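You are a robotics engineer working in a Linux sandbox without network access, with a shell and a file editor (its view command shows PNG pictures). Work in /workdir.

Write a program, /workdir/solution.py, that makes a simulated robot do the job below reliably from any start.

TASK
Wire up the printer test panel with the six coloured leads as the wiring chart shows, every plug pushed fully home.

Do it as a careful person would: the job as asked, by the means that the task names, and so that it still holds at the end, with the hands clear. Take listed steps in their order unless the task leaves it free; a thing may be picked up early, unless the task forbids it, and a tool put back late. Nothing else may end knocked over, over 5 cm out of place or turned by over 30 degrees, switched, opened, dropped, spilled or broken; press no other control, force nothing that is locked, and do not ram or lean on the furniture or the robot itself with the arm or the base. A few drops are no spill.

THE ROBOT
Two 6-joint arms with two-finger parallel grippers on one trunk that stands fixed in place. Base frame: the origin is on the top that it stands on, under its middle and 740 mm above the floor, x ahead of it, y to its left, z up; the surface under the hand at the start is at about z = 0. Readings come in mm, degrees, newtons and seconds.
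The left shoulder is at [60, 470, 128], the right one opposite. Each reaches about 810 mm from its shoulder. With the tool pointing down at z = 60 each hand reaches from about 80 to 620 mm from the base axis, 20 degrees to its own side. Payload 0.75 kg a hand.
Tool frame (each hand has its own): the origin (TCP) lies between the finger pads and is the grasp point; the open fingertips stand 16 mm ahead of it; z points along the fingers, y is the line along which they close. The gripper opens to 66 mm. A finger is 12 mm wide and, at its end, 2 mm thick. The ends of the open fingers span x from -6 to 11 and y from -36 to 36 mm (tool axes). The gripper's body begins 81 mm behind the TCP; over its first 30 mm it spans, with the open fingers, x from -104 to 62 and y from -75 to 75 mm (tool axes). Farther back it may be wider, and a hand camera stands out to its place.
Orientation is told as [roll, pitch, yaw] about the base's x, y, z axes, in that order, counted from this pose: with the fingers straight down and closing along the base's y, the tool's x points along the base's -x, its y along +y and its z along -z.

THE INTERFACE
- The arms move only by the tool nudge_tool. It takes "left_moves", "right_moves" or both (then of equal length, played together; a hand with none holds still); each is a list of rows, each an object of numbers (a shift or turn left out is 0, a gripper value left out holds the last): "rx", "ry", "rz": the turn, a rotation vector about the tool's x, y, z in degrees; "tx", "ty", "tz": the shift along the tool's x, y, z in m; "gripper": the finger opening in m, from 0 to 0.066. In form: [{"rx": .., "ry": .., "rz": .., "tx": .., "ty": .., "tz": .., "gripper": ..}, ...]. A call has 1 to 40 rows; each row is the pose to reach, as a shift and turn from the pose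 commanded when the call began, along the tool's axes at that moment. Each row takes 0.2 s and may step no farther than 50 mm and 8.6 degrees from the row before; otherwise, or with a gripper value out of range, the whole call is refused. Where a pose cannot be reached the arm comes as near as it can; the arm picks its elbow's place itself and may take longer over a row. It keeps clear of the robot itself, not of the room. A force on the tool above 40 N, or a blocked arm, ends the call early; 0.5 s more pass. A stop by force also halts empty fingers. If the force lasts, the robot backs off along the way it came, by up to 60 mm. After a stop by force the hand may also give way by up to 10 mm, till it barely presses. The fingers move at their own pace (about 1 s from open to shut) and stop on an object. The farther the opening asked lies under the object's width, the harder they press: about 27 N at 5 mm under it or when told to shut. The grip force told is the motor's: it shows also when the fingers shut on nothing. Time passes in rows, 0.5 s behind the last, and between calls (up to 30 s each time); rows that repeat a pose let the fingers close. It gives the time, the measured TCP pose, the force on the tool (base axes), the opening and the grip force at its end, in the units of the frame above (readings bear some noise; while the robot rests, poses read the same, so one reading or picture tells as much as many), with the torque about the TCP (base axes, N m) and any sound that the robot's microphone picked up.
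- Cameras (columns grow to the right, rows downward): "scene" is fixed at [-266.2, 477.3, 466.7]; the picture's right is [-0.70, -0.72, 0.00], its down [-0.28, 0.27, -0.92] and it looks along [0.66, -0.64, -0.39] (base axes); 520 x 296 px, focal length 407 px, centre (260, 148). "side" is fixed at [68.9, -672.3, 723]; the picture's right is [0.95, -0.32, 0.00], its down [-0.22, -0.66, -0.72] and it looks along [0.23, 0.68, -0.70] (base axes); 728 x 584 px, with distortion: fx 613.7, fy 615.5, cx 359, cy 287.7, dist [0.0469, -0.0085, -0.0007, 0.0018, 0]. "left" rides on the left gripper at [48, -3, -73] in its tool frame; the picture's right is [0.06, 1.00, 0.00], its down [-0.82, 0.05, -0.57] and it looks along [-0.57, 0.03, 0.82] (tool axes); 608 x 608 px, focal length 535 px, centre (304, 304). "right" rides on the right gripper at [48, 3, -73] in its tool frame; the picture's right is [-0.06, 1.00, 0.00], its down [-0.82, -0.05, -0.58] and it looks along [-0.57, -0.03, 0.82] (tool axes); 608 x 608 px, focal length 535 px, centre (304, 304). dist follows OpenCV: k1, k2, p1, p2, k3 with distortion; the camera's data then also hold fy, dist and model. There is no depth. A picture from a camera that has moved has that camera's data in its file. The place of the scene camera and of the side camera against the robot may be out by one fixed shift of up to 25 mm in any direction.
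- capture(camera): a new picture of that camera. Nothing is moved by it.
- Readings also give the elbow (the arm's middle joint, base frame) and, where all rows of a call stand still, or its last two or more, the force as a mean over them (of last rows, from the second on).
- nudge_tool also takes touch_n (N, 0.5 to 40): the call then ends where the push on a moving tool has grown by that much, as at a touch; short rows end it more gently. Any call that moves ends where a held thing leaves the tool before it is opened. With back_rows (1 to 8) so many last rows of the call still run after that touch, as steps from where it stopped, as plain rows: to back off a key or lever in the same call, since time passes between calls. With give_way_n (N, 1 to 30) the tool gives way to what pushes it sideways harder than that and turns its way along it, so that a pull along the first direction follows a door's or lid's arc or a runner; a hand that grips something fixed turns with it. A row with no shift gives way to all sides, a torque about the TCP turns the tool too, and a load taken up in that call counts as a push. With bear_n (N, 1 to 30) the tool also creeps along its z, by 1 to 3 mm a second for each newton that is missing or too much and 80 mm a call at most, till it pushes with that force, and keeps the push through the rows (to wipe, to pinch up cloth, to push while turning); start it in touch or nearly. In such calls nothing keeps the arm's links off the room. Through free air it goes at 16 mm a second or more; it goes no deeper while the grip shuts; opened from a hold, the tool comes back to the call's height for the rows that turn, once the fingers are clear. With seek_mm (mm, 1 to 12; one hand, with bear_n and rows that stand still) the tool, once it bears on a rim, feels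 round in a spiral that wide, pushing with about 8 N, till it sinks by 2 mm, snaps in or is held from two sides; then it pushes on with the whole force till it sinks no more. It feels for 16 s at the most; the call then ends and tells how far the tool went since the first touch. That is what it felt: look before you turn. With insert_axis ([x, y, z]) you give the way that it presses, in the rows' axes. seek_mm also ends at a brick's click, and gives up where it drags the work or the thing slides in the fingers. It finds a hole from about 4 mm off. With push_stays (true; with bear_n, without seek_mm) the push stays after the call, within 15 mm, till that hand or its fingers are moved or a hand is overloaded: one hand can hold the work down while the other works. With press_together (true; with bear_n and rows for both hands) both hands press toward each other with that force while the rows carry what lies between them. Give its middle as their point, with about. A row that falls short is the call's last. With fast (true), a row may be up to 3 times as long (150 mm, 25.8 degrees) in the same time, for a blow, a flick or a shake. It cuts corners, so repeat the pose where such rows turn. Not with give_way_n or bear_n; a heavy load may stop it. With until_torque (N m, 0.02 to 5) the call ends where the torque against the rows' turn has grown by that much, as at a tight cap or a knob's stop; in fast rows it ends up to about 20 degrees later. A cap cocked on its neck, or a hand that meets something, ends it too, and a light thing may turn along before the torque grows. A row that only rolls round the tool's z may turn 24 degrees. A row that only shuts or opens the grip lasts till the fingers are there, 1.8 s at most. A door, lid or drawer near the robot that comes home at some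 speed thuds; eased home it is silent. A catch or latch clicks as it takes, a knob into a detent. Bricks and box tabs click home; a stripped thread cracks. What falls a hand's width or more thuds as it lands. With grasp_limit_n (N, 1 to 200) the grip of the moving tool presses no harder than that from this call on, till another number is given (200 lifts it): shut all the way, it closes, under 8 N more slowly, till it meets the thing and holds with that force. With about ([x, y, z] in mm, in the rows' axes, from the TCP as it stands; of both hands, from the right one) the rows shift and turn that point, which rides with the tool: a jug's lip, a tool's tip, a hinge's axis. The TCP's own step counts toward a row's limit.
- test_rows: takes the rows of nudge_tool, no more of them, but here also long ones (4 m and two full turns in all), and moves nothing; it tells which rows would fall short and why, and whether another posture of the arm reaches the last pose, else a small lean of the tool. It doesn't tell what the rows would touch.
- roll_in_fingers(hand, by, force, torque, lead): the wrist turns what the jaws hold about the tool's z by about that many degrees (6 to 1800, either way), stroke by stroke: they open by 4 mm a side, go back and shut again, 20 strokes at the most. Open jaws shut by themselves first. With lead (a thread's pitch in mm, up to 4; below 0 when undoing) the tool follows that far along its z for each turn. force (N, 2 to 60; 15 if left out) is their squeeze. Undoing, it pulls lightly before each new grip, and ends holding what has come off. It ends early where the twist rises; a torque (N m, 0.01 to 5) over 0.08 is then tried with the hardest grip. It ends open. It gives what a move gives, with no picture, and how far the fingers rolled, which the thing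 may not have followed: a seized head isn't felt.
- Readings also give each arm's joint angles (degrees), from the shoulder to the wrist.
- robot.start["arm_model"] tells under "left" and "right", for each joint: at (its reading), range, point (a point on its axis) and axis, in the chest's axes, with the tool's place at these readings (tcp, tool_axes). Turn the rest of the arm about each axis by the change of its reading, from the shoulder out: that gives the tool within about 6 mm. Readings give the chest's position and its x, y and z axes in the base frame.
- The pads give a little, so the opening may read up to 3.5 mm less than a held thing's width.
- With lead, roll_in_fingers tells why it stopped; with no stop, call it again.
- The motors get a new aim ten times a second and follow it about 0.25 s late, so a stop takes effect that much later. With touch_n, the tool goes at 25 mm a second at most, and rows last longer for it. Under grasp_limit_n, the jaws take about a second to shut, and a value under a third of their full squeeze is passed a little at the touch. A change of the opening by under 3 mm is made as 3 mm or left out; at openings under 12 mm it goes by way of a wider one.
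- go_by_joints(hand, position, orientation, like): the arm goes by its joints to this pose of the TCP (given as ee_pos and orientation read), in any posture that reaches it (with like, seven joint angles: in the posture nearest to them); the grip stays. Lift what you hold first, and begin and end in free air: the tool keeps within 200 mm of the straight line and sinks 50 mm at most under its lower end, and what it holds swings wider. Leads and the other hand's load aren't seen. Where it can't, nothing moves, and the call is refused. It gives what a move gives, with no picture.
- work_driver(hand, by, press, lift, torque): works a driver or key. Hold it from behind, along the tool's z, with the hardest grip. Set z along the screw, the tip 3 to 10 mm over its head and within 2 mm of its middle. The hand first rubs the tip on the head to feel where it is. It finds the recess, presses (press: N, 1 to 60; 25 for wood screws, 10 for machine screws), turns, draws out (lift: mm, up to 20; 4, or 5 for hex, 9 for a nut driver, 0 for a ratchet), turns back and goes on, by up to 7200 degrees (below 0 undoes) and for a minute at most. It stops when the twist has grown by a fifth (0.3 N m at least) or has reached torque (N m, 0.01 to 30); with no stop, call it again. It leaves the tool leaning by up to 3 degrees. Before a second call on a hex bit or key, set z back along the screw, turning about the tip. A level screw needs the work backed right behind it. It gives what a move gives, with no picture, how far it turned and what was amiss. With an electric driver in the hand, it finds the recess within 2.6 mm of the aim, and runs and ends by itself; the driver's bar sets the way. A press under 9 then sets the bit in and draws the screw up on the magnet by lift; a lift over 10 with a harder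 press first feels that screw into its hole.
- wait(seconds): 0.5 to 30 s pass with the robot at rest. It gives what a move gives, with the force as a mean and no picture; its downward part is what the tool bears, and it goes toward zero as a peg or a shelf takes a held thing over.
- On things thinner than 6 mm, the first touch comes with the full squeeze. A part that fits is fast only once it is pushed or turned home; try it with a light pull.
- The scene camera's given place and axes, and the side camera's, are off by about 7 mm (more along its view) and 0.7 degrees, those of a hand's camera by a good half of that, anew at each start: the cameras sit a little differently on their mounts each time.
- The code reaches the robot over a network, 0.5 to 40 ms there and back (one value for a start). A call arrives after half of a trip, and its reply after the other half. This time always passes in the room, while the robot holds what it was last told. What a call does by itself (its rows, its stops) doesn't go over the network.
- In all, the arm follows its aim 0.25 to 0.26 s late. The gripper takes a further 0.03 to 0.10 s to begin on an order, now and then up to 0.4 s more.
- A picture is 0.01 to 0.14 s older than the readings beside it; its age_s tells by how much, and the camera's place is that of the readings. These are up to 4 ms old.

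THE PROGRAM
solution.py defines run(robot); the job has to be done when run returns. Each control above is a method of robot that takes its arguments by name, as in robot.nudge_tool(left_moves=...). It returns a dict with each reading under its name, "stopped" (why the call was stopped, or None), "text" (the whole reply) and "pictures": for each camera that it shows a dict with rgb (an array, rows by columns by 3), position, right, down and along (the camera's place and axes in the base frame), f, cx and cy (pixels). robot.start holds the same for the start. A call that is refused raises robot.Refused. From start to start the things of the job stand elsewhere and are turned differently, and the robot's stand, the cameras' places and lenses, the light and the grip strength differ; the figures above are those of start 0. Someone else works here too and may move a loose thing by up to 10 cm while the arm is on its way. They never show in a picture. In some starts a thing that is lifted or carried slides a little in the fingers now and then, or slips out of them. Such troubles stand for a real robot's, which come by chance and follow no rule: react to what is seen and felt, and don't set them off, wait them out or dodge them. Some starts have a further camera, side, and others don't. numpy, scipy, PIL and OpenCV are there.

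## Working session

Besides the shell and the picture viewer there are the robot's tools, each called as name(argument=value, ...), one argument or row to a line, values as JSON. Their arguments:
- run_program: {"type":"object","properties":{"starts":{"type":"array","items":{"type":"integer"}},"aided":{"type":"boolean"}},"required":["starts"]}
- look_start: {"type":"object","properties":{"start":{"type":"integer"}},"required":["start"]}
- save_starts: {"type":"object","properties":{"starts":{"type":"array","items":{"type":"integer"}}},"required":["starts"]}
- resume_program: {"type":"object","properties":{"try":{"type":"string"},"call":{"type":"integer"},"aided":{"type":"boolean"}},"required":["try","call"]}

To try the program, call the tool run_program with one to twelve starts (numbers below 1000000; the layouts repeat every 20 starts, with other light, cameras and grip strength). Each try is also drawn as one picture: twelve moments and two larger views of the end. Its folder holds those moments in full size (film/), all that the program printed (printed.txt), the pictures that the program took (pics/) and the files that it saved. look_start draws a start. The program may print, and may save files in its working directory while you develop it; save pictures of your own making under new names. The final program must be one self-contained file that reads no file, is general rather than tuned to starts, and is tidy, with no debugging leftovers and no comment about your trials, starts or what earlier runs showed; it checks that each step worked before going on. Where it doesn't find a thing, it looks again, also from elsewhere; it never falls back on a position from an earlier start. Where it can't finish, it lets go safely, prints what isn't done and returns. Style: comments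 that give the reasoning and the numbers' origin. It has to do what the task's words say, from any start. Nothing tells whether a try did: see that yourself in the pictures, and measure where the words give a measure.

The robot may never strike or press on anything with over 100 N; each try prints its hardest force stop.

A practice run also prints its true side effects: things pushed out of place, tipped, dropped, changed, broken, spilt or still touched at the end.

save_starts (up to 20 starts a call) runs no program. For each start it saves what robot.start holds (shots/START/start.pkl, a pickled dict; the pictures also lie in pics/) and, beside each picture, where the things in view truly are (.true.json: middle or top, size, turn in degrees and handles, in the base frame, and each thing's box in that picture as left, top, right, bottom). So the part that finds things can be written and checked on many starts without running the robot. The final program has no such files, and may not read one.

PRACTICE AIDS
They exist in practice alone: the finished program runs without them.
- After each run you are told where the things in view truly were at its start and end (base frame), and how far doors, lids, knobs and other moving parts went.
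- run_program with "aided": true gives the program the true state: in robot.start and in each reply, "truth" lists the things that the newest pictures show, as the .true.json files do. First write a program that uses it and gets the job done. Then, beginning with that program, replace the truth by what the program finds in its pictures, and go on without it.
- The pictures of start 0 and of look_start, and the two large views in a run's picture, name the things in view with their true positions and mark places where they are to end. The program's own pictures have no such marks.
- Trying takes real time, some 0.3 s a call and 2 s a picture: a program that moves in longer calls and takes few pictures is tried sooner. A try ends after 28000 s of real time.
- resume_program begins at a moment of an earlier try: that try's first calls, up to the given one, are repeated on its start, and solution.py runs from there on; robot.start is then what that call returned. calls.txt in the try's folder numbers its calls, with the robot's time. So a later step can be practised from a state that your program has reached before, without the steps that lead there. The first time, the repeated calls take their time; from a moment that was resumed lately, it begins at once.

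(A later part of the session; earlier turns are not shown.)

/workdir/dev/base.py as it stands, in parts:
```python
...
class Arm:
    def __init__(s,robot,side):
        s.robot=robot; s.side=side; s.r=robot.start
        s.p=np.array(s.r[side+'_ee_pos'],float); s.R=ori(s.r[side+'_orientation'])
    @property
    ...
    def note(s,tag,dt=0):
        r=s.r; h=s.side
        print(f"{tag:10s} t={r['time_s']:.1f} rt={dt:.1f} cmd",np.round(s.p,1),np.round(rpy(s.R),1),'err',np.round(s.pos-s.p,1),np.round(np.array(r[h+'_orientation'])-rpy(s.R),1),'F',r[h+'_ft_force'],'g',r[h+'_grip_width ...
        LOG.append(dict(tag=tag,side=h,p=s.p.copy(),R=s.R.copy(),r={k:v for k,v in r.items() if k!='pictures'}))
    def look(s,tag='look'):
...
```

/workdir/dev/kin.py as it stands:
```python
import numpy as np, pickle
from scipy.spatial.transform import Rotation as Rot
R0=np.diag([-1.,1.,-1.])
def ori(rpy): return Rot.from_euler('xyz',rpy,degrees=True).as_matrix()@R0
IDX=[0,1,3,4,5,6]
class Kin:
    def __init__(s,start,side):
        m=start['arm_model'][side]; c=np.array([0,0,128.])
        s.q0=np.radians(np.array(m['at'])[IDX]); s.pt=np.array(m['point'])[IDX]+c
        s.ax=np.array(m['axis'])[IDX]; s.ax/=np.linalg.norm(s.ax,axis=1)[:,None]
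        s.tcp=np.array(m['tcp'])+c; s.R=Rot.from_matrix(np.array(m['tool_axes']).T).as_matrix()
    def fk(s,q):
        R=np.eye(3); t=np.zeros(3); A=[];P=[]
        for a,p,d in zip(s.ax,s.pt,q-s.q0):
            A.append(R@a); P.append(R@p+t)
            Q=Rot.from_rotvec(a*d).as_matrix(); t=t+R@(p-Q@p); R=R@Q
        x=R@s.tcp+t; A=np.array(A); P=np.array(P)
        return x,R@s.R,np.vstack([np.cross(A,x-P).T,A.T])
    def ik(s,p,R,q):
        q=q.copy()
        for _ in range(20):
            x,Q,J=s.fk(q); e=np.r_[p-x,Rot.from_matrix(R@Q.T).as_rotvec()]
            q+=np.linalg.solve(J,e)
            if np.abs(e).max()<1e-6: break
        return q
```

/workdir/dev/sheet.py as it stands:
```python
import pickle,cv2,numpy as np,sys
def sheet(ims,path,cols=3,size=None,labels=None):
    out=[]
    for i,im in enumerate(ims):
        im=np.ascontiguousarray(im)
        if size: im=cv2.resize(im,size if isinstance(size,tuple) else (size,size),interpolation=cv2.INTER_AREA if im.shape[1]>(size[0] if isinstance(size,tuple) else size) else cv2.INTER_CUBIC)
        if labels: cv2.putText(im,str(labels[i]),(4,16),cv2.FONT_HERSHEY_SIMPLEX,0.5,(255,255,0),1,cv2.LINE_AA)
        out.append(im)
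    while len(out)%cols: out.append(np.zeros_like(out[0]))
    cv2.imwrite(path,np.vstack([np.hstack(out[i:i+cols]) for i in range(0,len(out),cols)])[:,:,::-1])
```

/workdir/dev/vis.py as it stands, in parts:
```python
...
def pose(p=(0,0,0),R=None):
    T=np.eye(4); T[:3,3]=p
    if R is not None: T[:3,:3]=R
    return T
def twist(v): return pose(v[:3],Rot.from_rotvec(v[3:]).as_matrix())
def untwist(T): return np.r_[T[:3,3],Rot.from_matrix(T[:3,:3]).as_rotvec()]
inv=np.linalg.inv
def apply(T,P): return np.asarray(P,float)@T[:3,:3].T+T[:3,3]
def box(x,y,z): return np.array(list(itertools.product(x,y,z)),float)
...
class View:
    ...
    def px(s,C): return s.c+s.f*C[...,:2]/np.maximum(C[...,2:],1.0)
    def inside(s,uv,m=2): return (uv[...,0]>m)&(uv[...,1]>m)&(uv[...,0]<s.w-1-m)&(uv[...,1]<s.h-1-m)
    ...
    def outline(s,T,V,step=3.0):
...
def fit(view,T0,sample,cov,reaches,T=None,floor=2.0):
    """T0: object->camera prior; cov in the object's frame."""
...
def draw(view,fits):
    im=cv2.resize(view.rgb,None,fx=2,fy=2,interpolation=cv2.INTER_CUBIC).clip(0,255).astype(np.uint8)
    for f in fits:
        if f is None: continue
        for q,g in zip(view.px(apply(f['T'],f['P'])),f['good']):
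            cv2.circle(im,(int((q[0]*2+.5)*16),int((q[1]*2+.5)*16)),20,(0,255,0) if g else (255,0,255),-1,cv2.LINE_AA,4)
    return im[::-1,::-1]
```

View /workdir/tmp/a.png

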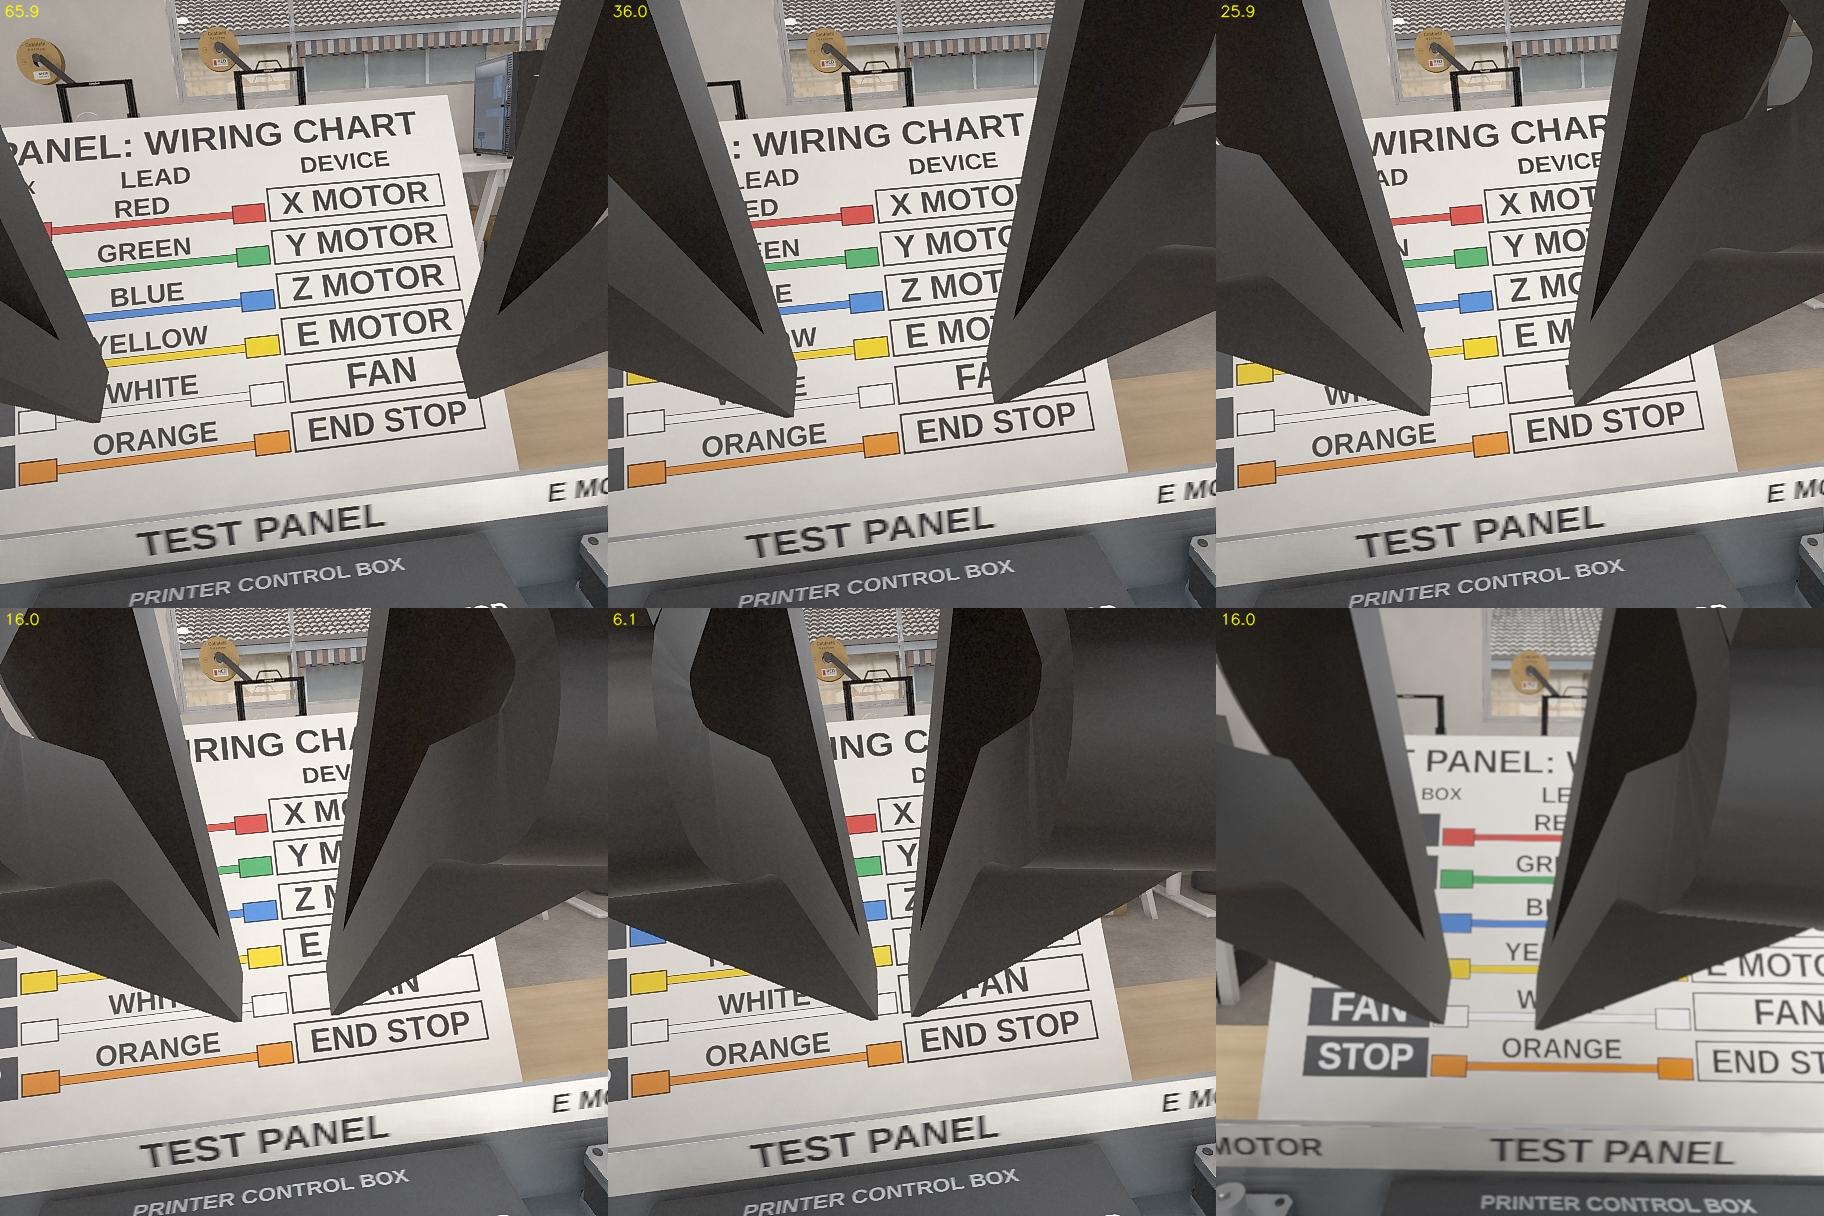

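```bash
cd /workdir && cat > dev/fingcal.py <<'EOF'
import sys; sys.path.insert(0,'dev')
from vis import *
from sheet import *
from kin import ori
from scipy.optimize import least_squares
P0=dict(ax=-1,bx=9,az=16.3,bz=16.3,e1=-.25,cy=.2,cx=9,cz=16.3,e3x=.25,e3y=.45,oy=0)
def segs(p,g):
    S=[]
    for s in(1,-1):
        y=s*(g/2+p['oy'])
        A=np.array([p['ax'],y,p['az']]);B=np.array([p['bx'],y,p['bz']]);C=np.array([p['cx'],y+s*p['cy'],p['cz']])
        d1=np.array([p['e1'],0,-1]);d3=np.array([p['e3x'],s*p['e3y'],-1])
        S+=[(A+40*d1,A+1*d1,s),(A+.1*(B-A),B+.1*(A-B),s),(C+1*d3,C+25*d3,s)]
    return S
def samp(view,p,g):
    def f(T):
        o=[]
        for k,(A,B,s) in enumerate(segs(p,g)):
            a=np.linspace(0,1,12 if k%3==1 else 30); P=A+(B-A)*a[:,None]
            d=np.diff(view.px(apply(T,[A,B])),axis=0)[0]; n=s*np.array([d[1],-d[0]])/np.linalg.norm(d)
            o.append((P,np.tile(n,(len(a),1)),np.tile(-np.ones(3)/3,(len(a),1)),np.c_[np.full(len(a),k),a]))
        return [np.concatenate(x) for x in zip(*o)]
    return f
D=[]
for s in(0,4):
    for e in pickle.load(open(f'runs/003_start{s}/log.pkl','rb')):
        if e['tag']=='finger':
            h=e['side'];r=e['last'];v=View(e['pic']); D.append(((s,h),v,r[h+'_grip_width'],inv(v.read)@pose(r[h+'_ee_pos'],ori(r[h+'_orientation']))))
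for s in range(20):
    r=pickle.load(open(f'shots/{s}/start.pkl','rb'))
    for h in('left','right'):
        v=View(r['pictures'][h]); D.append(((s,h),v,r[h+'_grip_width'],inv(v.read)@pose(r[h+'_ee_pos'],ori(r[h+'_orientation']))))
np.set_printoptions(precision=3,suppress=True,linewidth=200)
NOM={}
for h in('left','right'):
    a=np.array([untwist(inv(d[3])) for d in D if d[0][1]==h]); print(h,a.mean(0).round(4).tolist(),a.std(0)); NOM[h]=inv(twist(a.mean(0)))
keys=list(dict.fromkeys(d[0] for d in D)); X={k:np.zeros(6) for k in keys}; p=dict(P0); free=list(p)
sg=np.array([2.5]*3+[.005]*3)
for re in[(40,25,12),(12,6),(4,),(3,)]:
    F=[fit(v,NOM[k[1]],samp(v,p,g),np.diag(sg**2),re,T=twist(X[k])@NOM[k[1]],floor=1.5) for k,v,g,_ in D]
    def res(x):
        q=dict(zip(free,x)); r=[]
        for (k,v,g,_),f in zip(D,F):
            S=segs(q,g); A=np.array([s[0] for s in S]);B=np.array([s[1] for s in S]); i=f['tag'][:,0].astype(int)
            P=A[i]+(B[i]-A[i])*f['tag'][:,1:]; T=twist(x[len(free)+6*keys.index(k):][:6])@NOM[k[1]]
            r.append(((f['Q']-v.px(apply(T,P)))*f['N']).sum(1)[f['g']>2])
        return np.r_[np.concatenate(r),(x[len(free):].reshape(-1,6)/sg).ravel()*.4,(x[:len(free)]-list(P0.values()))*.2]
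    for d,f in zip(D,F): X[d[0]]=untwist(f['T']@inv(NOM[d[0][1]]))
    s=least_squares(res,np.r_[[p[k] for k in free],np.concatenate([X[k] for k in keys])],loss='soft_l1',x_scale='jac',max_nfev=5)
    p=dict(zip(free,s.x.tolist())); X=dict(zip(keys,s.x[len(free):].reshape(-1,6)))
    print({k:round(v,3) for k,v in p.items()},np.median(np.abs(s.fun)))
a=np.array(list(X.values())); print(a.mean(0),a.std(0)); print(np.round([f['share'] for f in F],2))
EOF
time python3 dev/fingcal.py
```

```text
left [48.0649, -2.876, -72.9853, -0.4895, -0.4612, 1.4597] [0.416 0.415 0.239 0.001 0.001 0.001]
right [47.3951, 3.1369, -72.4917, -0.4687, -0.4977, 1.5744] [0.646 0.586 0.471 0.001 0.001 0.001]
{'ax': -1.384, 'bx': -55.092, 'az': 17.8, 'bz': 17.651, 'e1': -0.173, 'cy': 0.466, 'cx': 9.069, 'cz': 16.503, 'e3x': 0.23, 'e3y': 0.369, 'oy': -0.002} 1.4506647154803654
{'ax': 1.56, 'bx': -79.541, 'az': 14.727, 'bz': 13.547, 'e1': -0.161, 'cy': -11.917, 'cx': 4.551, 'cz': 46.196, 'e3x': 0.205, 'e3y': 0.425, 'oy': 0.446} 0.4534272692286667
{'ax': 1.453, 'bx': -74.764, 'az': 15.542, 'bz': 14.559, 'e1': -0.164, 'cy': -12.009, 'cx': 4.427, 'cz': 46.586, 'e3x': 0.211, 'e3y': 0.432, 'oy': 0.577} 0.4315536523757211
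{'ax': 1.41, 'bx': -26.69, 'az': 15.457, 'bz': 15.729, 'e1': -0.165, 'cy': -12.032, 'cx': 4.358, 'cz': 46.796, 'e3x': 0.223, 'e3y': 0.412, 'oy': 0.63} 0.3435529608633938
[ 0.765  1.2    5.855 -0.001  0.002  0.002] [2.576 2.431 3.88  0.006 0.006 0.011]
[0.47 0.32 0.17 0.17 0.17 0.11 0.47 0.51 0.39 0.25 0.15 0.2  0.15 0.48 0.23 0.13 0.06 0.08 0.06 0.06 0.23 0.29 0.27 0.18 0.22 0.2  0.24 0.26 0.38 0.4  0.4  0.42 0.47 0.39 0.39 0.4  0.22 0.26 0.38
 0.4  0.35 0.42 0.42 0.49 0.3  0.31 0.37 0.4  0.44 0.37 0.51 0.46 0.37 0.43 0.4  0.38 0.15 0.31 0.47 0.31 0.35 0.42 0.44 0.36 0.44 0.42 0.42 0.47]
real	0m17.711s
user	0m19.629s
sys	0m0.552s
```

```bash
cd /workdir && sed -e '/^keys=/,$d' dev/fingcal.py > tmp/f2.py && cat >> tmp/f2.py <<'EOF'
ims=[]
for i in(7,9,11,30):
    k,v,g,_=D[i]; T=NOM[k[1]]; P,N,W,t=samp(v,P0,g)(T)
    f=fit(v,T,samp(v,P0,g),np.diag(np.array([2.5]*3+[.005]*3)**2),(40,25,12),floor=1.5)
    ims.append(draw(v,[dict(T=T,P=P,good=np.zeros(len(P),bool)),dict(T=f['T'],P=P,good=np.ones(len(P),bool))]))
sheet(ims,'tmp/a.png',4,size=450)
EOF
python3 tmp/f2.py
```

```text
left [48.0649, -2.876, -72.9853, -0.4895, -0.4612, 1.4597] [0.416 0.415 0.239 0.001 0.001 0.001]
right [47.3951, 3.1369, -72.4917, -0.4687, -0.4977, 1.5744] [0.646 0.586 0.471 0.001 0.001 0.001]
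```

View /workdir/tmp/a.png

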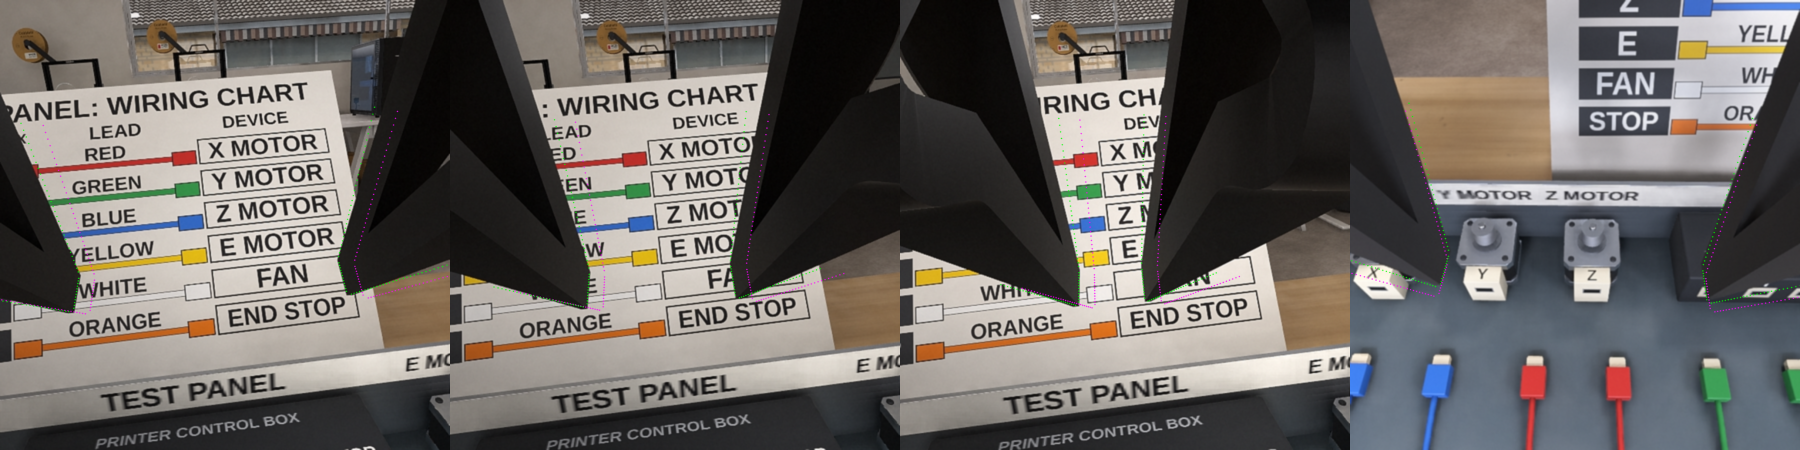

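```bash
cd /workdir && python3 - <<'EOF'
s=open('dev/fingcal.py').read()
s=s.replace("e3y=.45,oy=0)","e3y=.45,oy=0,e1y=.1)").replace("d1=np.array([p['e1'],0,-1])","d1=np.array([p['e1'],s*p['e1y'],-1])")
s=s.replace("keys=list(dict","""PK={65.9:[((108,371),(0,128)),((108,371),(101,423)),((101,423),(0,399)),((456,352),(558,0)),((456,352),(468,398)),((468,398),(607,349))],
36:[((189,367),(61,0)),((189,367),(186,417)),((186,417),(0,358)),((379,356),(448,0)),((379,356),(387,403)),((387,403),(607,304))],
16:[((242,364),(153,0)),((242,364),(241,413)),((241,413),(0,318)),((326,359),(375,0)),((326,359),(332,407)),((332,407),(607,268))]}
def r0(x):
    q=dict(zip(P0,x)); T=pose(x[-3:])@NOM['right']; v=D[0][1]; r=[]
    for g,L in PK.items():
        for (A,B,s),pts in zip(segs(q,g),L):
            a,b=v.px(apply(T,[A,B])); d=(b-a)/np.linalg.norm(b-a)
            r+=[(607-np.array(u)-a)@[d[1],-d[0]] for u in pts]
    return np.r_[r,(x[:-3]-list(P0.values()))*.3,x[-3:]*.3]
s=least_squares(r0,np.r_[list(P0.values()),0,0,0]); P0=dict(zip(P0,s.x.tolist())); P0['bx']=P0['cx']; print(P0,s.x[-3:],np.abs(s.fun).max())
keys=list(dict""")
s=s.replace("free=list(p)","free=[k for k in p if k not in('bx','cz')]").replace("q=dict(zip(free,x)); r=[]","q={**p,**dict(zip(free,x))}; r=[]").replace("(x[:len(free)]-list(P0.values()))","(x[:len(free)]-[P0[k] for k in free])").replace("p=dict(zip(free,s.x.tolist()))","p={**p,**dict(zip(free,s.x.tolist()))}")
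open('dev/fingcal.py','w').write(s)
EOF
time python3 dev/fingcal.py
```

```text
left [48.0649, -2.876, -72.9853, -0.4895, -0.4612, 1.4597] [0.416 0.415 0.239 0.001 0.001 0.001]
right [47.3951, 3.1369, -72.4917, -0.4687, -0.4977, 1.5744] [0.646 0.586 0.471 0.001 0.001 0.001]
{'ax': -1.6289943607233943, 'bx': 9.228332435645578, 'az': 16.608416585183534, 'bz': 16.95980530191713, 'e1': -0.3934358962650815, 'cy': -1.3492698227410689, 'cx': 9.228332435645578, 'cz': 15.54739690222704, 'e3x': 0.1646164644028692, 'e3y': 0.5100907616044827, 'oy': 0.05314844864140795, 'e1y': 0.11337566538236866} [3.972 0.028 0.283] 7.824075094552464
{'ax': -1.621, 'bx': 9.228, 'az': 16.073, 'bz': 15.838, 'e1': -0.387, 'cy': -1.123, 'cx': 9.196, 'cz': 15.547, 'e3x': 0.172, 'e3y': 0.553, 'oy': -0.018, 'e1y': 0.112} 0.7903992624902901
{'ax': -0.657, 'bx': 9.228, 'az': 15.952, 'bz': 15.812, 'e1': -0.362, 'cy': 2.249, 'cx': 9.203, 'cz': 15.547, 'e3x': 0.209, 'e3y': 0.433, 'oy': -0.079, 'e1y': 0.102} 0.2236151318904859
{'ax': -2.042, 'bx': 9.228, 'az': 16.229, 'bz': 16.082, 'e1': -0.363, 'cy': 1.993, 'cx': 8.043, 'cz': 15.547, 'e3x': 0.199, 'e3y': 0.449, 'oy': -0.08, 'e1y': 0.102} 0.1645804583589975
{'ax': -2.098, 'bx': 9.228, 'az': 16.238, 'bz': 16.036, 'e1': -0.363, 'cy': 2.017, 'cx': 7.991, 'cz': 15.547, 'e3x': 0.198, 'e3y': 0.446, 'oy': -0.071, 'e1y': 0.101} 0.15698537582253164
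[ 0.627 -0.308  0.337  0.001  0.003 -0.   ] [2.774 2.426 4.425 0.009 0.012 0.006]
[0.93 0.97 0.87 0.83 0.9  0.97 0.93 0.91 0.94 0.96 0.9  0.97 0.94 0.91 0.94 0.9  0.97 0.9  0.93 0.78 0.94 0.93 0.95 0.93 0.85 0.93 0.92 0.95 0.83 0.81 0.78 0.81 0.71 0.71 0.73 0.48 0.94 0.91 0.82
 0.92 0.86 0.93 1.   0.61 0.86 0.82 0.9  0.94 0.79 0.86 0.78 0.83 0.9  0.68 0.72 0.7  0.36 0.72 0.78 0.88 0.8  0.57 0.75 0.92 0.79 0.92 0.74 0.51]
real	0m22.332s
user	0m24.815s
sys	0m0.483s
```

```bash
cd /workdir && cat > dev/vis2.py <<'EOF'
from vis import *
from scipy import ndimage
WARM=np.array([1,0,-.35]); GREY=np.ones(3)/3
SZ=19.5
SOCK=[(y,True,k<4) for k,y in enumerate((335,255,175,-175,-255,-335))]+[((2.5-k)*34,False,k<4) for k in range(6)]
MOUNT={'left':twist(np.array([48.0,-2.9,-73.0,-0.4895,-0.4612,1.4597])),'right':twist(np.array([47.7,3.0,-72.7,-0.4687,-0.4977,1.5744]))}
def finger_lines(g,s,far=40,near=25):
    y=s*(g/2-.07); A=np.array([-2.1,y,16.2]); B=np.array([9.2,y,16.0]); C=np.array([8.0,y+2*s,15.5])
    return np.array([A+far*np.array([-.363,.101*s,-1]),A,B,C,C+near*np.array([.198,.446*s,-1])])
def finger_sampler(view,g):
    def f(T):
        o=[]
        for s in(1,-1):
            L=finger_lines(g,s)
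            for i,n in((0,30),(1,12),(3,30)):
                A,B=L[i],L[i+1]; a=np.linspace(.07,.93,n)[:,None]
                d=np.diff(view.px(apply(T,[A,B])),axis=0)[0]; N=s*np.array([d[1],-d[0]])/np.linalg.norm(d)
                o.append((A+(B-A)*a,np.tile(N,(n,1)),np.tile(-GREY,(n,1)),np.full(n,i)))
        return [np.concatenate(x) for x in zip(*o)]
    return f
def mask_fingers(view,Tct,g,margin=4):
    m=np.zeros((view.h,view.w),np.uint8)
    for s in(1,-1):
        uv=view.px(apply(Tct,finger_lines(g,s)))
        uv[0]=uv[1]+(uv[0]-uv[1])*4; uv[4]=uv[3]+(uv[4]-uv[3])*8
        cv2.fillPoly(m,[np.r_[uv,[[uv[4,0],2000],[uv[0,0],2000]]].round().astype(np.int32)],1)
    view.free=1-cv2.dilate(m,np.ones((2*margin+1,)*2,np.uint8))
def seen(view,uv):
    i=np.clip(uv.round().astype(int),0,view.w-1)
    return view.inside(uv,3)&(view.free[i[...,1],i[...,0]]>0)
def panel_shapes():
    S=[]
    for k,(y,block,wide) in enumerate(SOCK):
        w=6.1 if wide else 4.1
        S.append((box((0,13),(y-13,y+13),(0,31.7)) if block else box((0,),(y-10,y+10),(SZ-8,SZ+8)),WARM,k))
        S.append((box((0,),(y-w,y+w),(SZ-3,SZ+3)),-WARM,k))
    return S
PANEL=panel_shapes()
def panel_sampler(view):
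    def f(T):
        o=[(np.zeros((0,3)),np.zeros((0,2)),np.zeros((0,3)),np.zeros(0))]
        for V,W,k in PANEL:
            c=apply(T,V.mean(0))
            if c[2]<40 or not view.inside(view.px(c),-40): continue
            P,N,_=view.outline(T,V); ok=seen(view,view.px(apply(T,P)))
            o.append((P[ok],N[ok],np.tile(W,(ok.sum(),1)),np.full(ok.sum(),k)))
        return [np.concatenate(x) for x in zip(*o)]
    return f
TEMPL={True:([(0,-10,28),(0,0,28),(0,10,28),(0,-10.5,20),(0,10.5,20),(0,-10.5,5),(0,10.5,5),(2,-11,31.7),(2,11,31.7)],[(-5,-11,0),(-5,11,0),(-4,-17,0),(-4,17,0),(0,-26,12),(0,26,12),(0,-28,24),(0,28,24)]),
 False:([(0,-8,25.5),(0,0,25.5),(0,8,25.5),(0,-8.6,20),(0,8.6,20),(0,-8,13.5),(0,8,13.5)],[(0,-14,20),(0,14,20),(0,-14,26),(0,14,26),(0,-13,13),(0,13,13),(0,-9,7),(0,9,7)])}
def locate(view,T0,rx=130,ry=170,yaws=np.radians(np.arange(-16,16.1,1.0)),keep=6):
    X,Y=np.meshgrid(np.arange(-rx-60,rx+61,1.0),np.arange(-ry-340,ry+341,1.0),indexing='ij')
    img=np.where(view.free>0,np.log(np.maximum(view.rgb@WARM,0)+12),np.nan).astype(np.float32)
    K=np.array([[view.f,0,view.c[0]],[0,view.f,view.c[1]],[0,0,1]])
    def layer(p):
        H=K@np.c_[T0[:3,1],T0[:3,0],apply(T0,np.add(p,(X[0,0],Y[0,0],0)))]
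        return cv2.warpPerspective(img,H,X.shape[::-1],flags=cv2.INTER_NEAREST|cv2.WARP_INVERSE_MAP,borderValue=np.nan)
    like={};wide={}
    for block,(lit,dark) in TEMPL.items():
        a=np.array([layer(p) for p in lit]); b=np.array([layer(p) for p in dark])
        known=(np.isnan(a).sum(0)<=1)&(np.isnan(b).sum(0)<=3)
        a=np.sort(np.nan_to_num(a,nan=0),0); b=np.sort(np.nan_to_num(b,nan=0),0)
        s=np.where(known,np.clip((a[1]+a[2])/2-(b[-2]+b[-3])/2,0,1.0),0).astype(np.float32)
        like[block]=cv2.GaussianBlur(s,(0,0),1.2)
        wide[block]=cv2.GaussianBlur(cv2.dilate(like[block],np.ones((9,9))),(0,0),2)-.2*cv2.erode(known.astype(np.float32),np.ones((9,9)))
    x,y=np.meshgrid(np.arange(-rx,rx+1,2.),np.arange(-ry,ry+1,2.),indexing='ij')
    def cell(x,y): return np.clip((x-X[0,0]).round().astype(int),0,X.shape[0]-1),np.clip((y-Y[0,0]).round().astype(int),0,X.shape[1]-1)
    score=np.array([sum(wide[b][cell(x-sy*np.sin(a),y+sy*np.cos(a))] for sy,b,_ in SOCK) for a in yaws])
    fits=[]
    for _ in range(keep):
        i,j,k=np.unravel_index(score.argmax(),score.shape)
        if score[i,j,k]<.25: break
        sc=score[i,j,k]; T=T0@twist(np.array([x[j,k],y[j,k],0,0,0,yaws[i]]))
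        score[np.hypot((x-x[j,k])/3,y-y[j,k])[None].repeat(len(yaws),0)<14]=-9
        c=inv(T)[:3,3]; A=np.eye(6); A[:3,3:]=np.array([[0,-c[2],c[1]],[c[2],0,-c[0]],[-c[1],c[0],0]])
        cov=A@np.diag(np.array([15,15,8,.06,.06,.1])**2)@A.T
        d=np.linalg.norm(c[[0,2]]); r=np.clip(3200/d,8,22)
        f=fit(view,T,panel_sampler(view),cov,(r,r*.6,r*.4,3),floor=2)
        if f: f['score']=f['n']-.7*(len(f['good'])-f['n']); f['sc']=sc; fits.append(f)
    return sorted(fits,key=lambda f:-f['score'])
EOF
cat > tmp/t1.py <<'EOF'
import sys,time; sys.path.insert(0,'dev')
from vis2 import *
from sheet import *
from kin import ori
np.set_printoptions(precision=1,suppress=True,linewidth=200)
out={}
for s in(0,4):
    A=pickle.load(open(f'runs/003_start{s}/log.pkl','rb')); HE={}; R=[]
    for e in A:
        if 'pic' not in e: continue
        h=e['side']; v=View(e['pic']); g=e['last'][h+'_grip_width']
        if e['tag']=='finger':
            if h not in HE:
                f=fit(v,inv(MOUNT[h]),finger_sampler(v,g),np.diag(np.array([2.5]*3+[.005]*3)**2),(40,25,12,6,3),floor=1.5); HE[h]=f['T']; print(h,f['share'],untwist(MOUNT[h]@f['T'])*[1,1,1,57,57,57])
            continue
        mask_fingers(v,HE[h],g); t=time.time()
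        F=locate(v,inv(v.read)@pose([400,-60,12]))
        if e['tag']=='kin' or not F: print(s,h[0],e['last']['time_s'],'%.1fs'%(time.time()-t),[(round(f['score']),round(float(f['sc']),1)) for f in F[:3]], (untwist(v.read@F[0]['T'])*[1,1,1,57,57,57],round(F[0]['share'],2)) if F else '')
        if F: R.append(dict(e=e['last'],h=h,tag=e['tag'],read=v.read,T=F[0]['T'],cov=F[0]['cov'],share=F[0]['share'],n=F[0]['n'],he=HE[h]))
    out[s]=R
pickle.dump(out,open('tmp/kin.pkl','wb'))
EOF
python3 tmp/t1.py
```

```text
left 0.8992248062015504 [ 3.2  4.8 -0.8 -0.  -0.2 -0.2]
0 l 70.1 0.4s [(87, 1.1), (87, 0.9), (16, 1.0)] (array([407.2,  90.1,  15.9,  -2.1,   2.3,   3.4]), 0.74)
0 l 72.3 0.4s [(262, 1.5), (262, 1.3), (168, 1.5)] (array([417.5, -57.2,   6.6,  -0.9,   3. ,   4.3]), 1.0)
0 l 75.4 0.4s [(348, 1.5), (-30, 0.6), (-106, 0.6)] (array([425.9, -60.4,  12.6,  -1.8,   3.3,   4.4]), 0.97)
0 l 79.5 0.4s [(226, 0.8), (225, 0.9), (143, 0.7)] (array([407.9, -67.3,  10.7,  -0.9,   3.3,   3.5]), 0.97)
0 l 84.0 0.4s [(530, 3.1), (185, 2.1), (183, 1.2)] (array([415.2, -61. ,   8.6,  -1.3,   3.8,   3.9]), 1.0)
0 l 87.4 0.3s [(436, 2.5), (268, 2.3), (228, 2.3)] (array([404.9, -68.2,   7.5,  -0.9,   3.4,   2. ]), 0.99)
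0 l 90.0 0.3s [(298, 3.5), (123, 2.3), (112, 2.5)] (array([400.7, -64.4,  10.9,  -0.9,   3.9,   1.8]), 1.0)
0 l 91.9 0.3s [(250, 2.3), (165, 1.5), (165, 1.4)] (array([407.9, -69.3,  15.6,  -1.5,   2.9,   2.6]), 0.99)
0 l 94.5 0.3s [(244, 0.9), (244, 0.9), (220, 0.9)] (array([420.7, -62.4,  12.7,  -1.5,   2.7,   4.3]), 1.0)
0 l 96.6 0.3s [(326, 1.7), (294, 1.7), (258, 1.7)] (array([ 409.2, -109.3,    7.9,   -1. ,    2.8,    1.9]), 1.0)
0 l 99.3 0.3s [(233, 0.8), (230, 0.8), (14, 0.8)] (array([ 425.6, -112. ,   19.9,   -2.1,    2.8,    3.5]), 0.98)
right 0.9090909090909091 [ 0.3  3.7  0.3 -0.1  0.1 -0.5]
0 r 169.8 0.4s [(221, 1.3), (221, 1.2), (216, 1.3)] (array([ 381.8, -112. ,   19.2,    1.6,    0.9,    4. ]), 1.0)
0 r 172.1 0.3s [(284, 1.2), (284, 1.1), (116, 1.2)] (array([ 392.1, -121.1,    1.4,   -1.3,    2.4,    2.6]), 0.98)
0 r 175.2 0.4s [(362, 2.2), (97, 0.7), (26, 1.4)] (array([ 393. , -117.1,   12. ,   -0.3,   -0.5,    3.3]), 1.0)
0 r 179.4 0.3s [(272, 1.7), (271, 1.0), (192, 1.5)] (array([ 397.2, -118.1,    9.6,    0.4,    2.3,    3.3]), 0.96)
0 r 183.9 0.4s [(551, 3.9), (246, 2.1), (200, 2.8)] (array([ 403.2, -119.3,   12.6,   -0.7,   -0.7,    3.1]), 0.99)
0 r 187.7 0.4s [(498, 2.8), (334, 1.8), (184, 1.5)] (array([ 405.2, -121.9,    7.5,   -1.2,    2.9,    2.9]), 1.0)
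0 r 190.2 0.4s [(309, 3.2), (179, 2.4), (126, 2.2)] (array([ 394.6, -102.9,   11.4,    2. ,    1.9,    4.4]), 1.0)
0 r 192.1 0.4s [(228, 2.3), (228, 1.4), (110, 1.3)] (array([ 382.5, -100.1,   18.6,    2.4,    1.2,    4.3]), 1.0)
0 r 194.7 0.4s [(-99, 0.4), (-118, 0.5), (-119, 0.3)] (array([ 427.5, -118.9,   18.5,    2.2,    3.1,    9.4]), 0.19)
0 r 196.8 0.4s [(336, 2.0), (336, 2.0), (308, 2.0)] (array([ 408.8, -157.3,   10.5,   -1.9,    1.3,    2.6]), 1.0)
0 r 199.6 0.4s [(134, 0.7), (108, 0.7), (87, 0.7)] (array([387. ,  42.1,  11.5,  -0.1,   0.3,   3. ]), 0.92)
left 0.6793893129770993 [ 1.   6.5  2.6  0.1 -0.2 -0.2]
4 l 72.5 0.4s [(112, 0.8), (112, 0.8), (32, 0.9)] (array([385.3, -80.2,  16.1,   0.6,  -5.7,  -5.4]), 1.0)
4 l 74.6 0.3s [(125, 0.8), (125, 0.8), (112, 0.8)] (array([ 374.1, -100.1,   24.9,   -0.5,   -3.6,   -6.3]), 0.99)
4 l 77.8 0.4s [(254, 1.2), (253, 1.4), (253, 0.7)] (array([389.4, -90.4,  21.5,   0.5,  -5.6,  -5.1]), 0.96)
4 l 82.0 0.4s [(210, 1.1), (65, 1.0), (41, 1.0)] (array([390.4, -95.4,  18.3,  -0. ,  -5.2,  -4.5]), 0.85)
4 l 86.5 0.4s [(393, 1.3), (299, 1.5), (259, 1.1)] (array([403.6, -93.4,  24.4,  -0.4,  -5.9,  -4.5]), 1.0)
4 l 89.9 0.4s [(381, 1.7), (120, 0.8), (79, 1.0)] (array([400.2, -94.6,  24.4,  -0.5,  -5.2,  -3.2]), 0.98)
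4 l 92.5 0.4s [(278, 2.5), (75, 1.2), (67, 1.5)] (array([414.5, -93.1,  24.6,  -1. ,  -5.2,  -2.2]), 0.99)
4 l 94.5 0.4s [(243, 2.3), (160, 1.6), (160, 1.5)] (array([411.3, -84.5,  17.9,   0.5,  -5.8,  -2.9]), 0.99)
4 l 97.0 0.4s [(249, 0.7), (249, 0.7), (238, 0.7)] (array([ 380.8, -167.6,   13.1,    0.7,   -5. ,   -5. ]), 1.0)
4 l 99.2 0.4s [(364, 1.9), (364, 1.9), (338, 1.9)] (array([403.4, -58.3,  22.8,  -0.2,  -5.7,  -4.2]), 1.0)
4 l 102.0 0.4s [(254, 0.8), (254, 0.8), (190, 0.8)] (array([389.7, -80.2,   7.9,   1.3,  -6. ,  -4.6]), 0.98)
right 0.9411764705882353 [ 6.1  2.9 -4.4 -0.4  0.3 -0.3]
4 r 173.7 0.4s [(-10, 0.8), (-10, 0.9), (-12, 1.0)] (array([450.7, -78.9,  23.3,   0.5,  -3.2,  -8.5]), 0.38)
4 r 175.9 0.4s [(228, 1.4), (228, 1.4), (228, 1.1)] (array([399. , -75. ,  13.9,   0.1,   0.6,   1.1]), 1.0)
4 r 179.1 0.5s [(358, 2.2), (138, 0.7), (21, 1.1)] (array([396.2, -81.3,  10. ,  -0.4,   1. ,   1. ]), 1.0)
4 r 183.2 0.4s [(218, 1.1), (217, 0.9), (137, 0.7)] (array([406. , -73.2,  15.8,   0.1,   0.6,   0.7]), 0.97)
4 r 187.8 0.4s [(533, 3.7), (96, 2.7), (88, 3.1)] (array([400.2, -84.5,  11.8,  -0.6,   1.1,   0.8]), 0.99)
4 r 191.6 0.4s [(410, 3.2), (150, 2.2), (81, 1.4)] (array([405.7, -74.4,  14.3,  -0.1,   0.7,   0.7]), 1.0)
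4 r 194.1 0.4s [(321, 3.5), (130, 2.4), (127, 2.4)] (array([401.2, -76.5,  16.4,   0.2,   1.6,   0.9]), 1.0)
4 r 196.1 0.4s [(231, 2.1), (124, 1.5), (75, 1.3)] (array([398.3, -76.1,  15.8,   0.1,   1.1,   0.7]), 1.0)
4 r 198.7 0.4s [(207, 0.7), (207, 0.7), (171, 0.7)] (array([400.9, -78.6,  11.7,  -0.5,   0.3,   0.5]), 1.0)
4 r 200.8 0.4s [(388, 2.1), (367, 2.1), (359, 2.1)] (array([403.1, -77.8,  13.6,  -0.2,   0.4,   0.8]), 0.99)
4 r 203.6 0.4s [(15, 1.0), (-7, 0.9), (-7, 0.9)] (array([ 446.8, -160.5,    7.3,   -0.7,    2.3,  -13.6]), 0.45)
```

```bash
cd /workdir && cat > tmp/t2.py <<'EOF'
import sys,time; sys.path.insert(0,'dev')
from vis2 import *
from kin import *
from scipy.optimize import least_squares
np.set_printoptions(precision=2,suppress=True,linewidth=200,sign=' ')
D=pickle.load(open('tmp/kin.pkl','rb'))
for s in(0,4):
  st=pickle.load(open(f'shots/{s}/start.pkl','rb'))
  for h in('left','right'):
    k=Kin(st,h); rows=[]
    for d in D[s]:
        if d['h']!=h or d['share']<.8: continue
        e=d['e']; moved=s==0 and e['time_s']>95
        W=twist(np.array([411.3,-125.8,12,0,0,np.radians(-.75)]) if moved else np.array([412.6,-79.8,12,0,0,np.radians(-.08)]))
        Tt=W@inv(d['T'])@d['he']; Tr=pose(e[h+'_ee_pos'],ori(e[h+'_orientation']))
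        if np.linalg.norm(Tt[:3,3]-Tr[:3,3])>24: continue
        qr=np.radians(np.array(e[h+'_joint angles'])[IDX]); q=k.ik(Tr[:3,3],Tr[:3,:3],qr); qt=k.ik(Tt[:3,3],Tt[:3,:3],qr)
        rows.append((q,d,W))
        if d['tag']=='kin' or (s==4 and h=='left'): print(s,h[0],d['tag'][:3],np.degrees(q).round(),np.degrees(qt-q),Tt[:3,3]-Tr[:3,3])
    def grav(q):
        x,R,J=k.fk(q); return J[2]/400
    for name,useg in(('offsets',0),('+sag',1)):
        def pred(v,q,d,W):
            x,R,J=k.fk(q+v[:6]+useg*v[6:12]*grav(q)); return inv(pose(x,R)@inv(d['he'])@twist(v[12:18]))@W@twist(v[18:24])
        def res(v):
            r=[]
            for q,d,W in rows:
                T=pred(v,q,d,W); e=untwist(inv(T)@d['T']); c=apply(inv(d['T']),[0,0,120])
                A=np.eye(6); A[:3,3:]=np.array([[0,-c[2],c[1]],[c[2],0,-c[0]],[-c[1],c[0],0]])
                C=d['cov']*.3+A@np.diag(np.array([1,1,1,.005,.005,.005])**2)@A.T
                r.append(np.linalg.solve(np.linalg.cholesky(C),e))
            return np.r_[np.concatenate(r),v/np.r_[[.04]*6,[.02]*6,[1]*3,[.006]*3,3,3,.5,.002,.002,.01]]
        so=least_squares(res,np.zeros(24),x_scale='jac',loss='soft_l1'); v=so.x
        E=[]
        for q,d,W in rows:
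            a=inv(pred(v,q,d,W))@d['he']; b=inv(d['T'])@d['he']; E.append(np.r_[b[:3,3]-a[:3,3],Rot.from_matrix(b[:3,:3]@a[:3,:3].T).as_rotvec(degrees=True)])
        print('   ',name,np.degrees(v[:6]),np.degrees(v[6:12]),v[12:15],np.degrees(v[15:18]),'rms',np.std(E,0))
EOF
python3 tmp/t2.py
```

```text
0 l kin [ 63.   9. 108. -27.  68. 105.] [ 1.98  0.95 -0.71 -3.92 -0.87 -0.  ] [  3.   -12.16   2.29]
0 l kin [ 50.   1. 121.  -7.  34.  15.] [ 1.79  0.76 -0.68 -4.3  -1.02 -0.13] [ 1.22 -9.3   1.24]
0 l kin [ 58.  26.  80.  -9.  79. 120.] [ 1.7   1.08 -1.2  -3.76 -0.73 -0.47] [ 3.81 -8.74 -0.83]
0 l kin [61. 22. 90. -7. 45. 15.] [ 1.57  0.91 -0.7  -3.99 -1.19 -0.6 ] [-0.88 -9.48 -0.9 ]
0 l kin [ 70.  62.  15. -26. 105.  92.] [ 1.6   2.49 -3.75 -3.98  0.33 -1.44] [-2.12 -7.   -0.64]
0 l kin [  61.   29.   55.    7.  102.   52.] [ 2.04  0.97 -0.84 -4.12 -1.25 -0.12] [ 0.62 -7.96 -5.78]
0 l kin [ 47.   7.  89.   6.  93.  36.] [ 1.63  0.85 -1.04 -3.38 -0.73 -0.63] [ 5.63 -4.43 -1.69]
0 l kin [ 54.  24.  95. -24.  45.  58.] [ 1.53  0.82 -0.96 -3.45 -0.61 -0.8 ] [  0.07 -11.68   1.86]
0 l kin [ 70.  56.  34. -27.  87.  62.] [ 1.31  1.94 -3.14 -3.04  0.32 -1.54] [-1.16 -9.42  1.91]
0 l kin [  42.   13.  107.    2.   42.   28.] [ 1.73  0.75 -0.92 -3.93 -0.68 -0.29] [ 2.04 -7.89 -0.05]
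    offsets [ 1.31  0.89 -0.93 -3.47 -1.03 -1.23] [-0.  0. -0.  0. -0. -0.] [ 0.32 -0.15 -0.21] [ 0.1  -0.1  -0.08] rms [ 0.49  0.39  0.56  0.13  0.32  0.14]
    +sag [ 1.3   0.63 -0.91 -3.56 -0.91 -1.29] [ 0.   -0.13 -0.08 -0.76  0.12 -0.  ] [ 0.29 -0.22 -0.01] [ 0.09 -0.13 -0.09] rms [ 0.52  0.46  0.6   0.12  0.28  0.14]
0 r kin [ 12. -12. 123.   1.  69.  11.] [ 0.71  0.48 -0.42 -1.76 -0.48  5.61] [ 4.29 -1.39 -0.29]
0 r kin [ 46. -14. 134. -29.  57.  92.] [ 0.35  0.52 -0.32 -1.85 -0.69  4.92] [ 5.67  2.53  1.43]
0 r kin [ 22. -18. 140.  14.  34. -28.] [ 0.6   0.43 -0.3  -2.28 -0.46  5.81] [ 2.56 -0.6  -0.75]
0 r kin [ 44.   4. 113. -11.  66. 108.] [ 0.43  0.47 -0.48 -1.92 -0.35  5.11] [ 5.52  0.77  0.39]
0 r kin [ 47.  -1. 121.   2.  36.  -5.] [-0.04  0.55 -0.52 -0.95 -0.03  4.25] [ 3.56  0.49 -0.68]
0 r kin [ 63.  24.  84. -25.  79. 110.] [ 0.17  0.68 -0.78 -1.63 -0.2   4.43] [ 5.56  2.95  0.53]
0 r kin [ 52.   2.  94.   8.  90.  52.] [ 0.47  0.72 -0.53 -1.97 -0.42  5.36] [ 5.67  0.91 -2.77]
0 r kin [ 32. -17. 114.   6.  92.  32.] [ 0.34  0.95 -0.8  -1.69 -0.25  5.23] [ 6.73 -1.01 -0.85]
    offsets [ 0.26 -0.09  0.6  -1.5  -0.96  5.05] [ 0.  0. -0.  0. -0.  0.] [ 0.28  0.36 -0.63] [ 0.13  0.02  0.04] rms [ 0.46  0.23  0.39  0.11  0.41  0.08]
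    +sag [ 0.27 -0.54  0.16 -1.62 -0.89  5.02] [ 0.   -0.42 -0.6  -0.36  0.63 -0.  ] [ 0.34  0.66 -0.39] [ 0.2  -0.04 -0.01] rms [ 0.45  0.3   0.47  0.13  0.36  0.09]
4 l swe [ 46.  -1. 124. -27.  41.  64.] [-4.3   2.29 -2.19  5.65  1.97 -1.99] [10.69 14.38 -8.81]
4 l swe [ 66.  43.  55. -24.  72.  72.] [-3.49  1.44 -2.6   5.33  3.31 -0.79] [14.78 15.4  -7.6 ]
4 l swe [ 67.  44.  56. -24.  73.  73.] [-3.45  1.58 -2.98  5.2   3.67 -0.65] [14.65 14.91 -6.54]
4 l swe [ 67.  44.  56. -23.  73.  74.] [-3.51  1.25 -2.35  5.23  3.23 -0.74] [14.54 15.44 -6.49]
4 l swe [ 67.  44.  56. -23.  73.  73.] [-3.46  1.32 -2.42  5.29  3.29 -0.81] [14.12 15.18 -6.83]
4 l swe [ 67.  44.  56. -24.  72.  73.] [-3.46  1.54 -2.79  5.34  3.47 -0.78] [14.51 14.97 -7.42]
4 l swe [ 67.  44.  56. -25.  71.  72.] [-3.49  1.81 -3.3   5.41  3.86 -0.81] [14.84 15.07 -7.66]
4 l swe [ 66.  43.  58. -25.  70.  71.] [-3.42  1.77 -3.18  5.45  3.81 -0.82] [14.22 15.14 -8.21]
4 l swe [ 66.  43.  58. -25.  71.  72.] [-3.49  1.61 -2.88  5.38  3.5  -0.87] [14.66 15.42 -7.98]
4 l swe [ 66.  43.  57. -24.  72.  72.] [-3.47  1.68 -3.03  5.27  3.73 -0.74] [14.65 15.29 -7.51]
4 l swe [ 67.  43.  57. -24.  72.  73.] [-3.44  1.7  -3.11  5.25  3.88 -0.62] [14.38 15.02 -7.09]
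4 l kin [  38.    1.  108.    0.   71.   38.] [-3.07  3.2  -3.03  4.03  3.73  1.27] [ 5.75  2.13 -3.93]
4 l kin [ 63.   9. 107. -27.  68. 105.] [-3.85  1.41 -1.02  3.4   1.94  0.36] [ 9.44 15.63 -7.85]
4 l kin [ 50.   1. 121.  -8.  34.  15.] [-4.02  2.08 -1.92  6.99  2.86 -2.99] [10.69 10.11 -8.16]
4 l kin [ 58.  26.  80.  -9.  79. 120.] [-3.49  1.23 -1.65  4.25  3.39 -0.41] [ 7.76 12.87 -2.45]
4 l kin [61. 21. 90. -7. 45. 15.] [-3.39  1.45 -1.86  5.92  3.4  -1.16] [12.48 11.27 -7.06]
4 l kin [ 70.  62.  16. -26. 105.  92.] [ -3.26   6.31 -12.14   3.63   7.88  -2.35] [13.13 16.   -8.24]
4 l kin [  61.   29.   55.    7.  102.   51.] [-3.08  1.16 -1.37  3.94  3.49  0.26] [  8.3   10.89   0.83]
4 l kin [ 47.   7.  88.   6.  93.  35.] [-3.68  1.85 -1.74  4.2   3.53 -0.56] [ 5.47  7.22  0.45]
4 l kin [  41.   14.  106.    2.   42.   27.] [-3.35  2.43 -3.02  5.84  4.29 -1.23] [ 8.73  7.26 -5.42]
    offsets [-2.06 -0.24  0.24  4.24  3.26  2.02] [ 0. -0.  0.  0.  0.  0.] [-0.8   0.05  3.33] [ 0.25 -0.17 -0.07] rms [ 0.52  0.79  0.76  0.26  0.28  0.27]
    +sag [-2.2   0.17  0.19  4.19  3.47  1.88] [ 0.    0.22  0.19 -1.03  0.43 -0.  ] [-0.97 -0.07  3.01] [ 0.22 -0.34 -0.13] rms [ 0.61  0.75  0.69  0.23  0.27  0.27]
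4 r kin [ 46. -14. 134. -29.  57.  92.] [ 0.5   1.06 -0.64 -0.6  -0.24  1.9 ] [ 2.79  4.45 -1.07]
4 r kin [ 22. -18. 141.  14.  34. -29.] [ 0.01  0.11  0.08  0.06 -1.02  0.53] [ 2.71  0.48  0.37]
4 r kin [ 44.   4. 112. -10.  66. 108.] [ 0.24  0.31 -0.19 -0.39 -0.71  1.08] [ 2.34  2.79 -0.89]
4 r kin [ 47.  -2. 121.   2.  35.  -5.] [ 0.04  0.27  0.18 -0.39 -1.39  0.78] [ 2.69  1.88 -0.89]
4 r kin [ 63.  24.  85. -25.  79. 110.] [ 0.14  0.48 -0.36 -0.4  -0.52  0.94] [ 1.67  3.25 -1.8 ]
4 r kin [ 53.   2.  94.   8.  91.  52.] [ 0.83 -0.11  0.53 -0.74 -1.61  1.54] [-0.24  3.84 -2.81]
4 r kin [ 32. -17. 114.   6.  91.  32.] [ 0.26 -0.1   0.16 -0.05 -1.07  0.84] [ 1.93  2.28 -0.86]
4 r kin [ 43.   4. 125. -29.  36.  65.] [-0.26  0.22 -0.26  0.44 -0.72 -0.1 ] [ 2.23  2.15  0.06]
4 r kin [ 63.  26.  89. -29.  66.  78.] [-0.12  0.48 -0.67  0.23 -0.14  0.41] [ 1.69  2.71 -0.95]
    offsets [-0.14  0.23 -0.19  0.04 -0.55  0.43] [ 0.  0.  0.  0.  0. -0.] [-0.14 -0.45 -0.22] [-0.07  0.05  0.06] rms [ 0.75  0.45  0.62  0.13  0.33  0.14]
    +sag [-0.15  0.25 -0.36  0.04 -0.54  0.4 ] [ 0.    0.02 -0.22 -0.21  0.18  0.  ] [-0.12 -0.43 -0.16] [-0.09  0.06  0.06] rms [ 0.77  0.45  0.62  0.13  0.32  0.14]
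```

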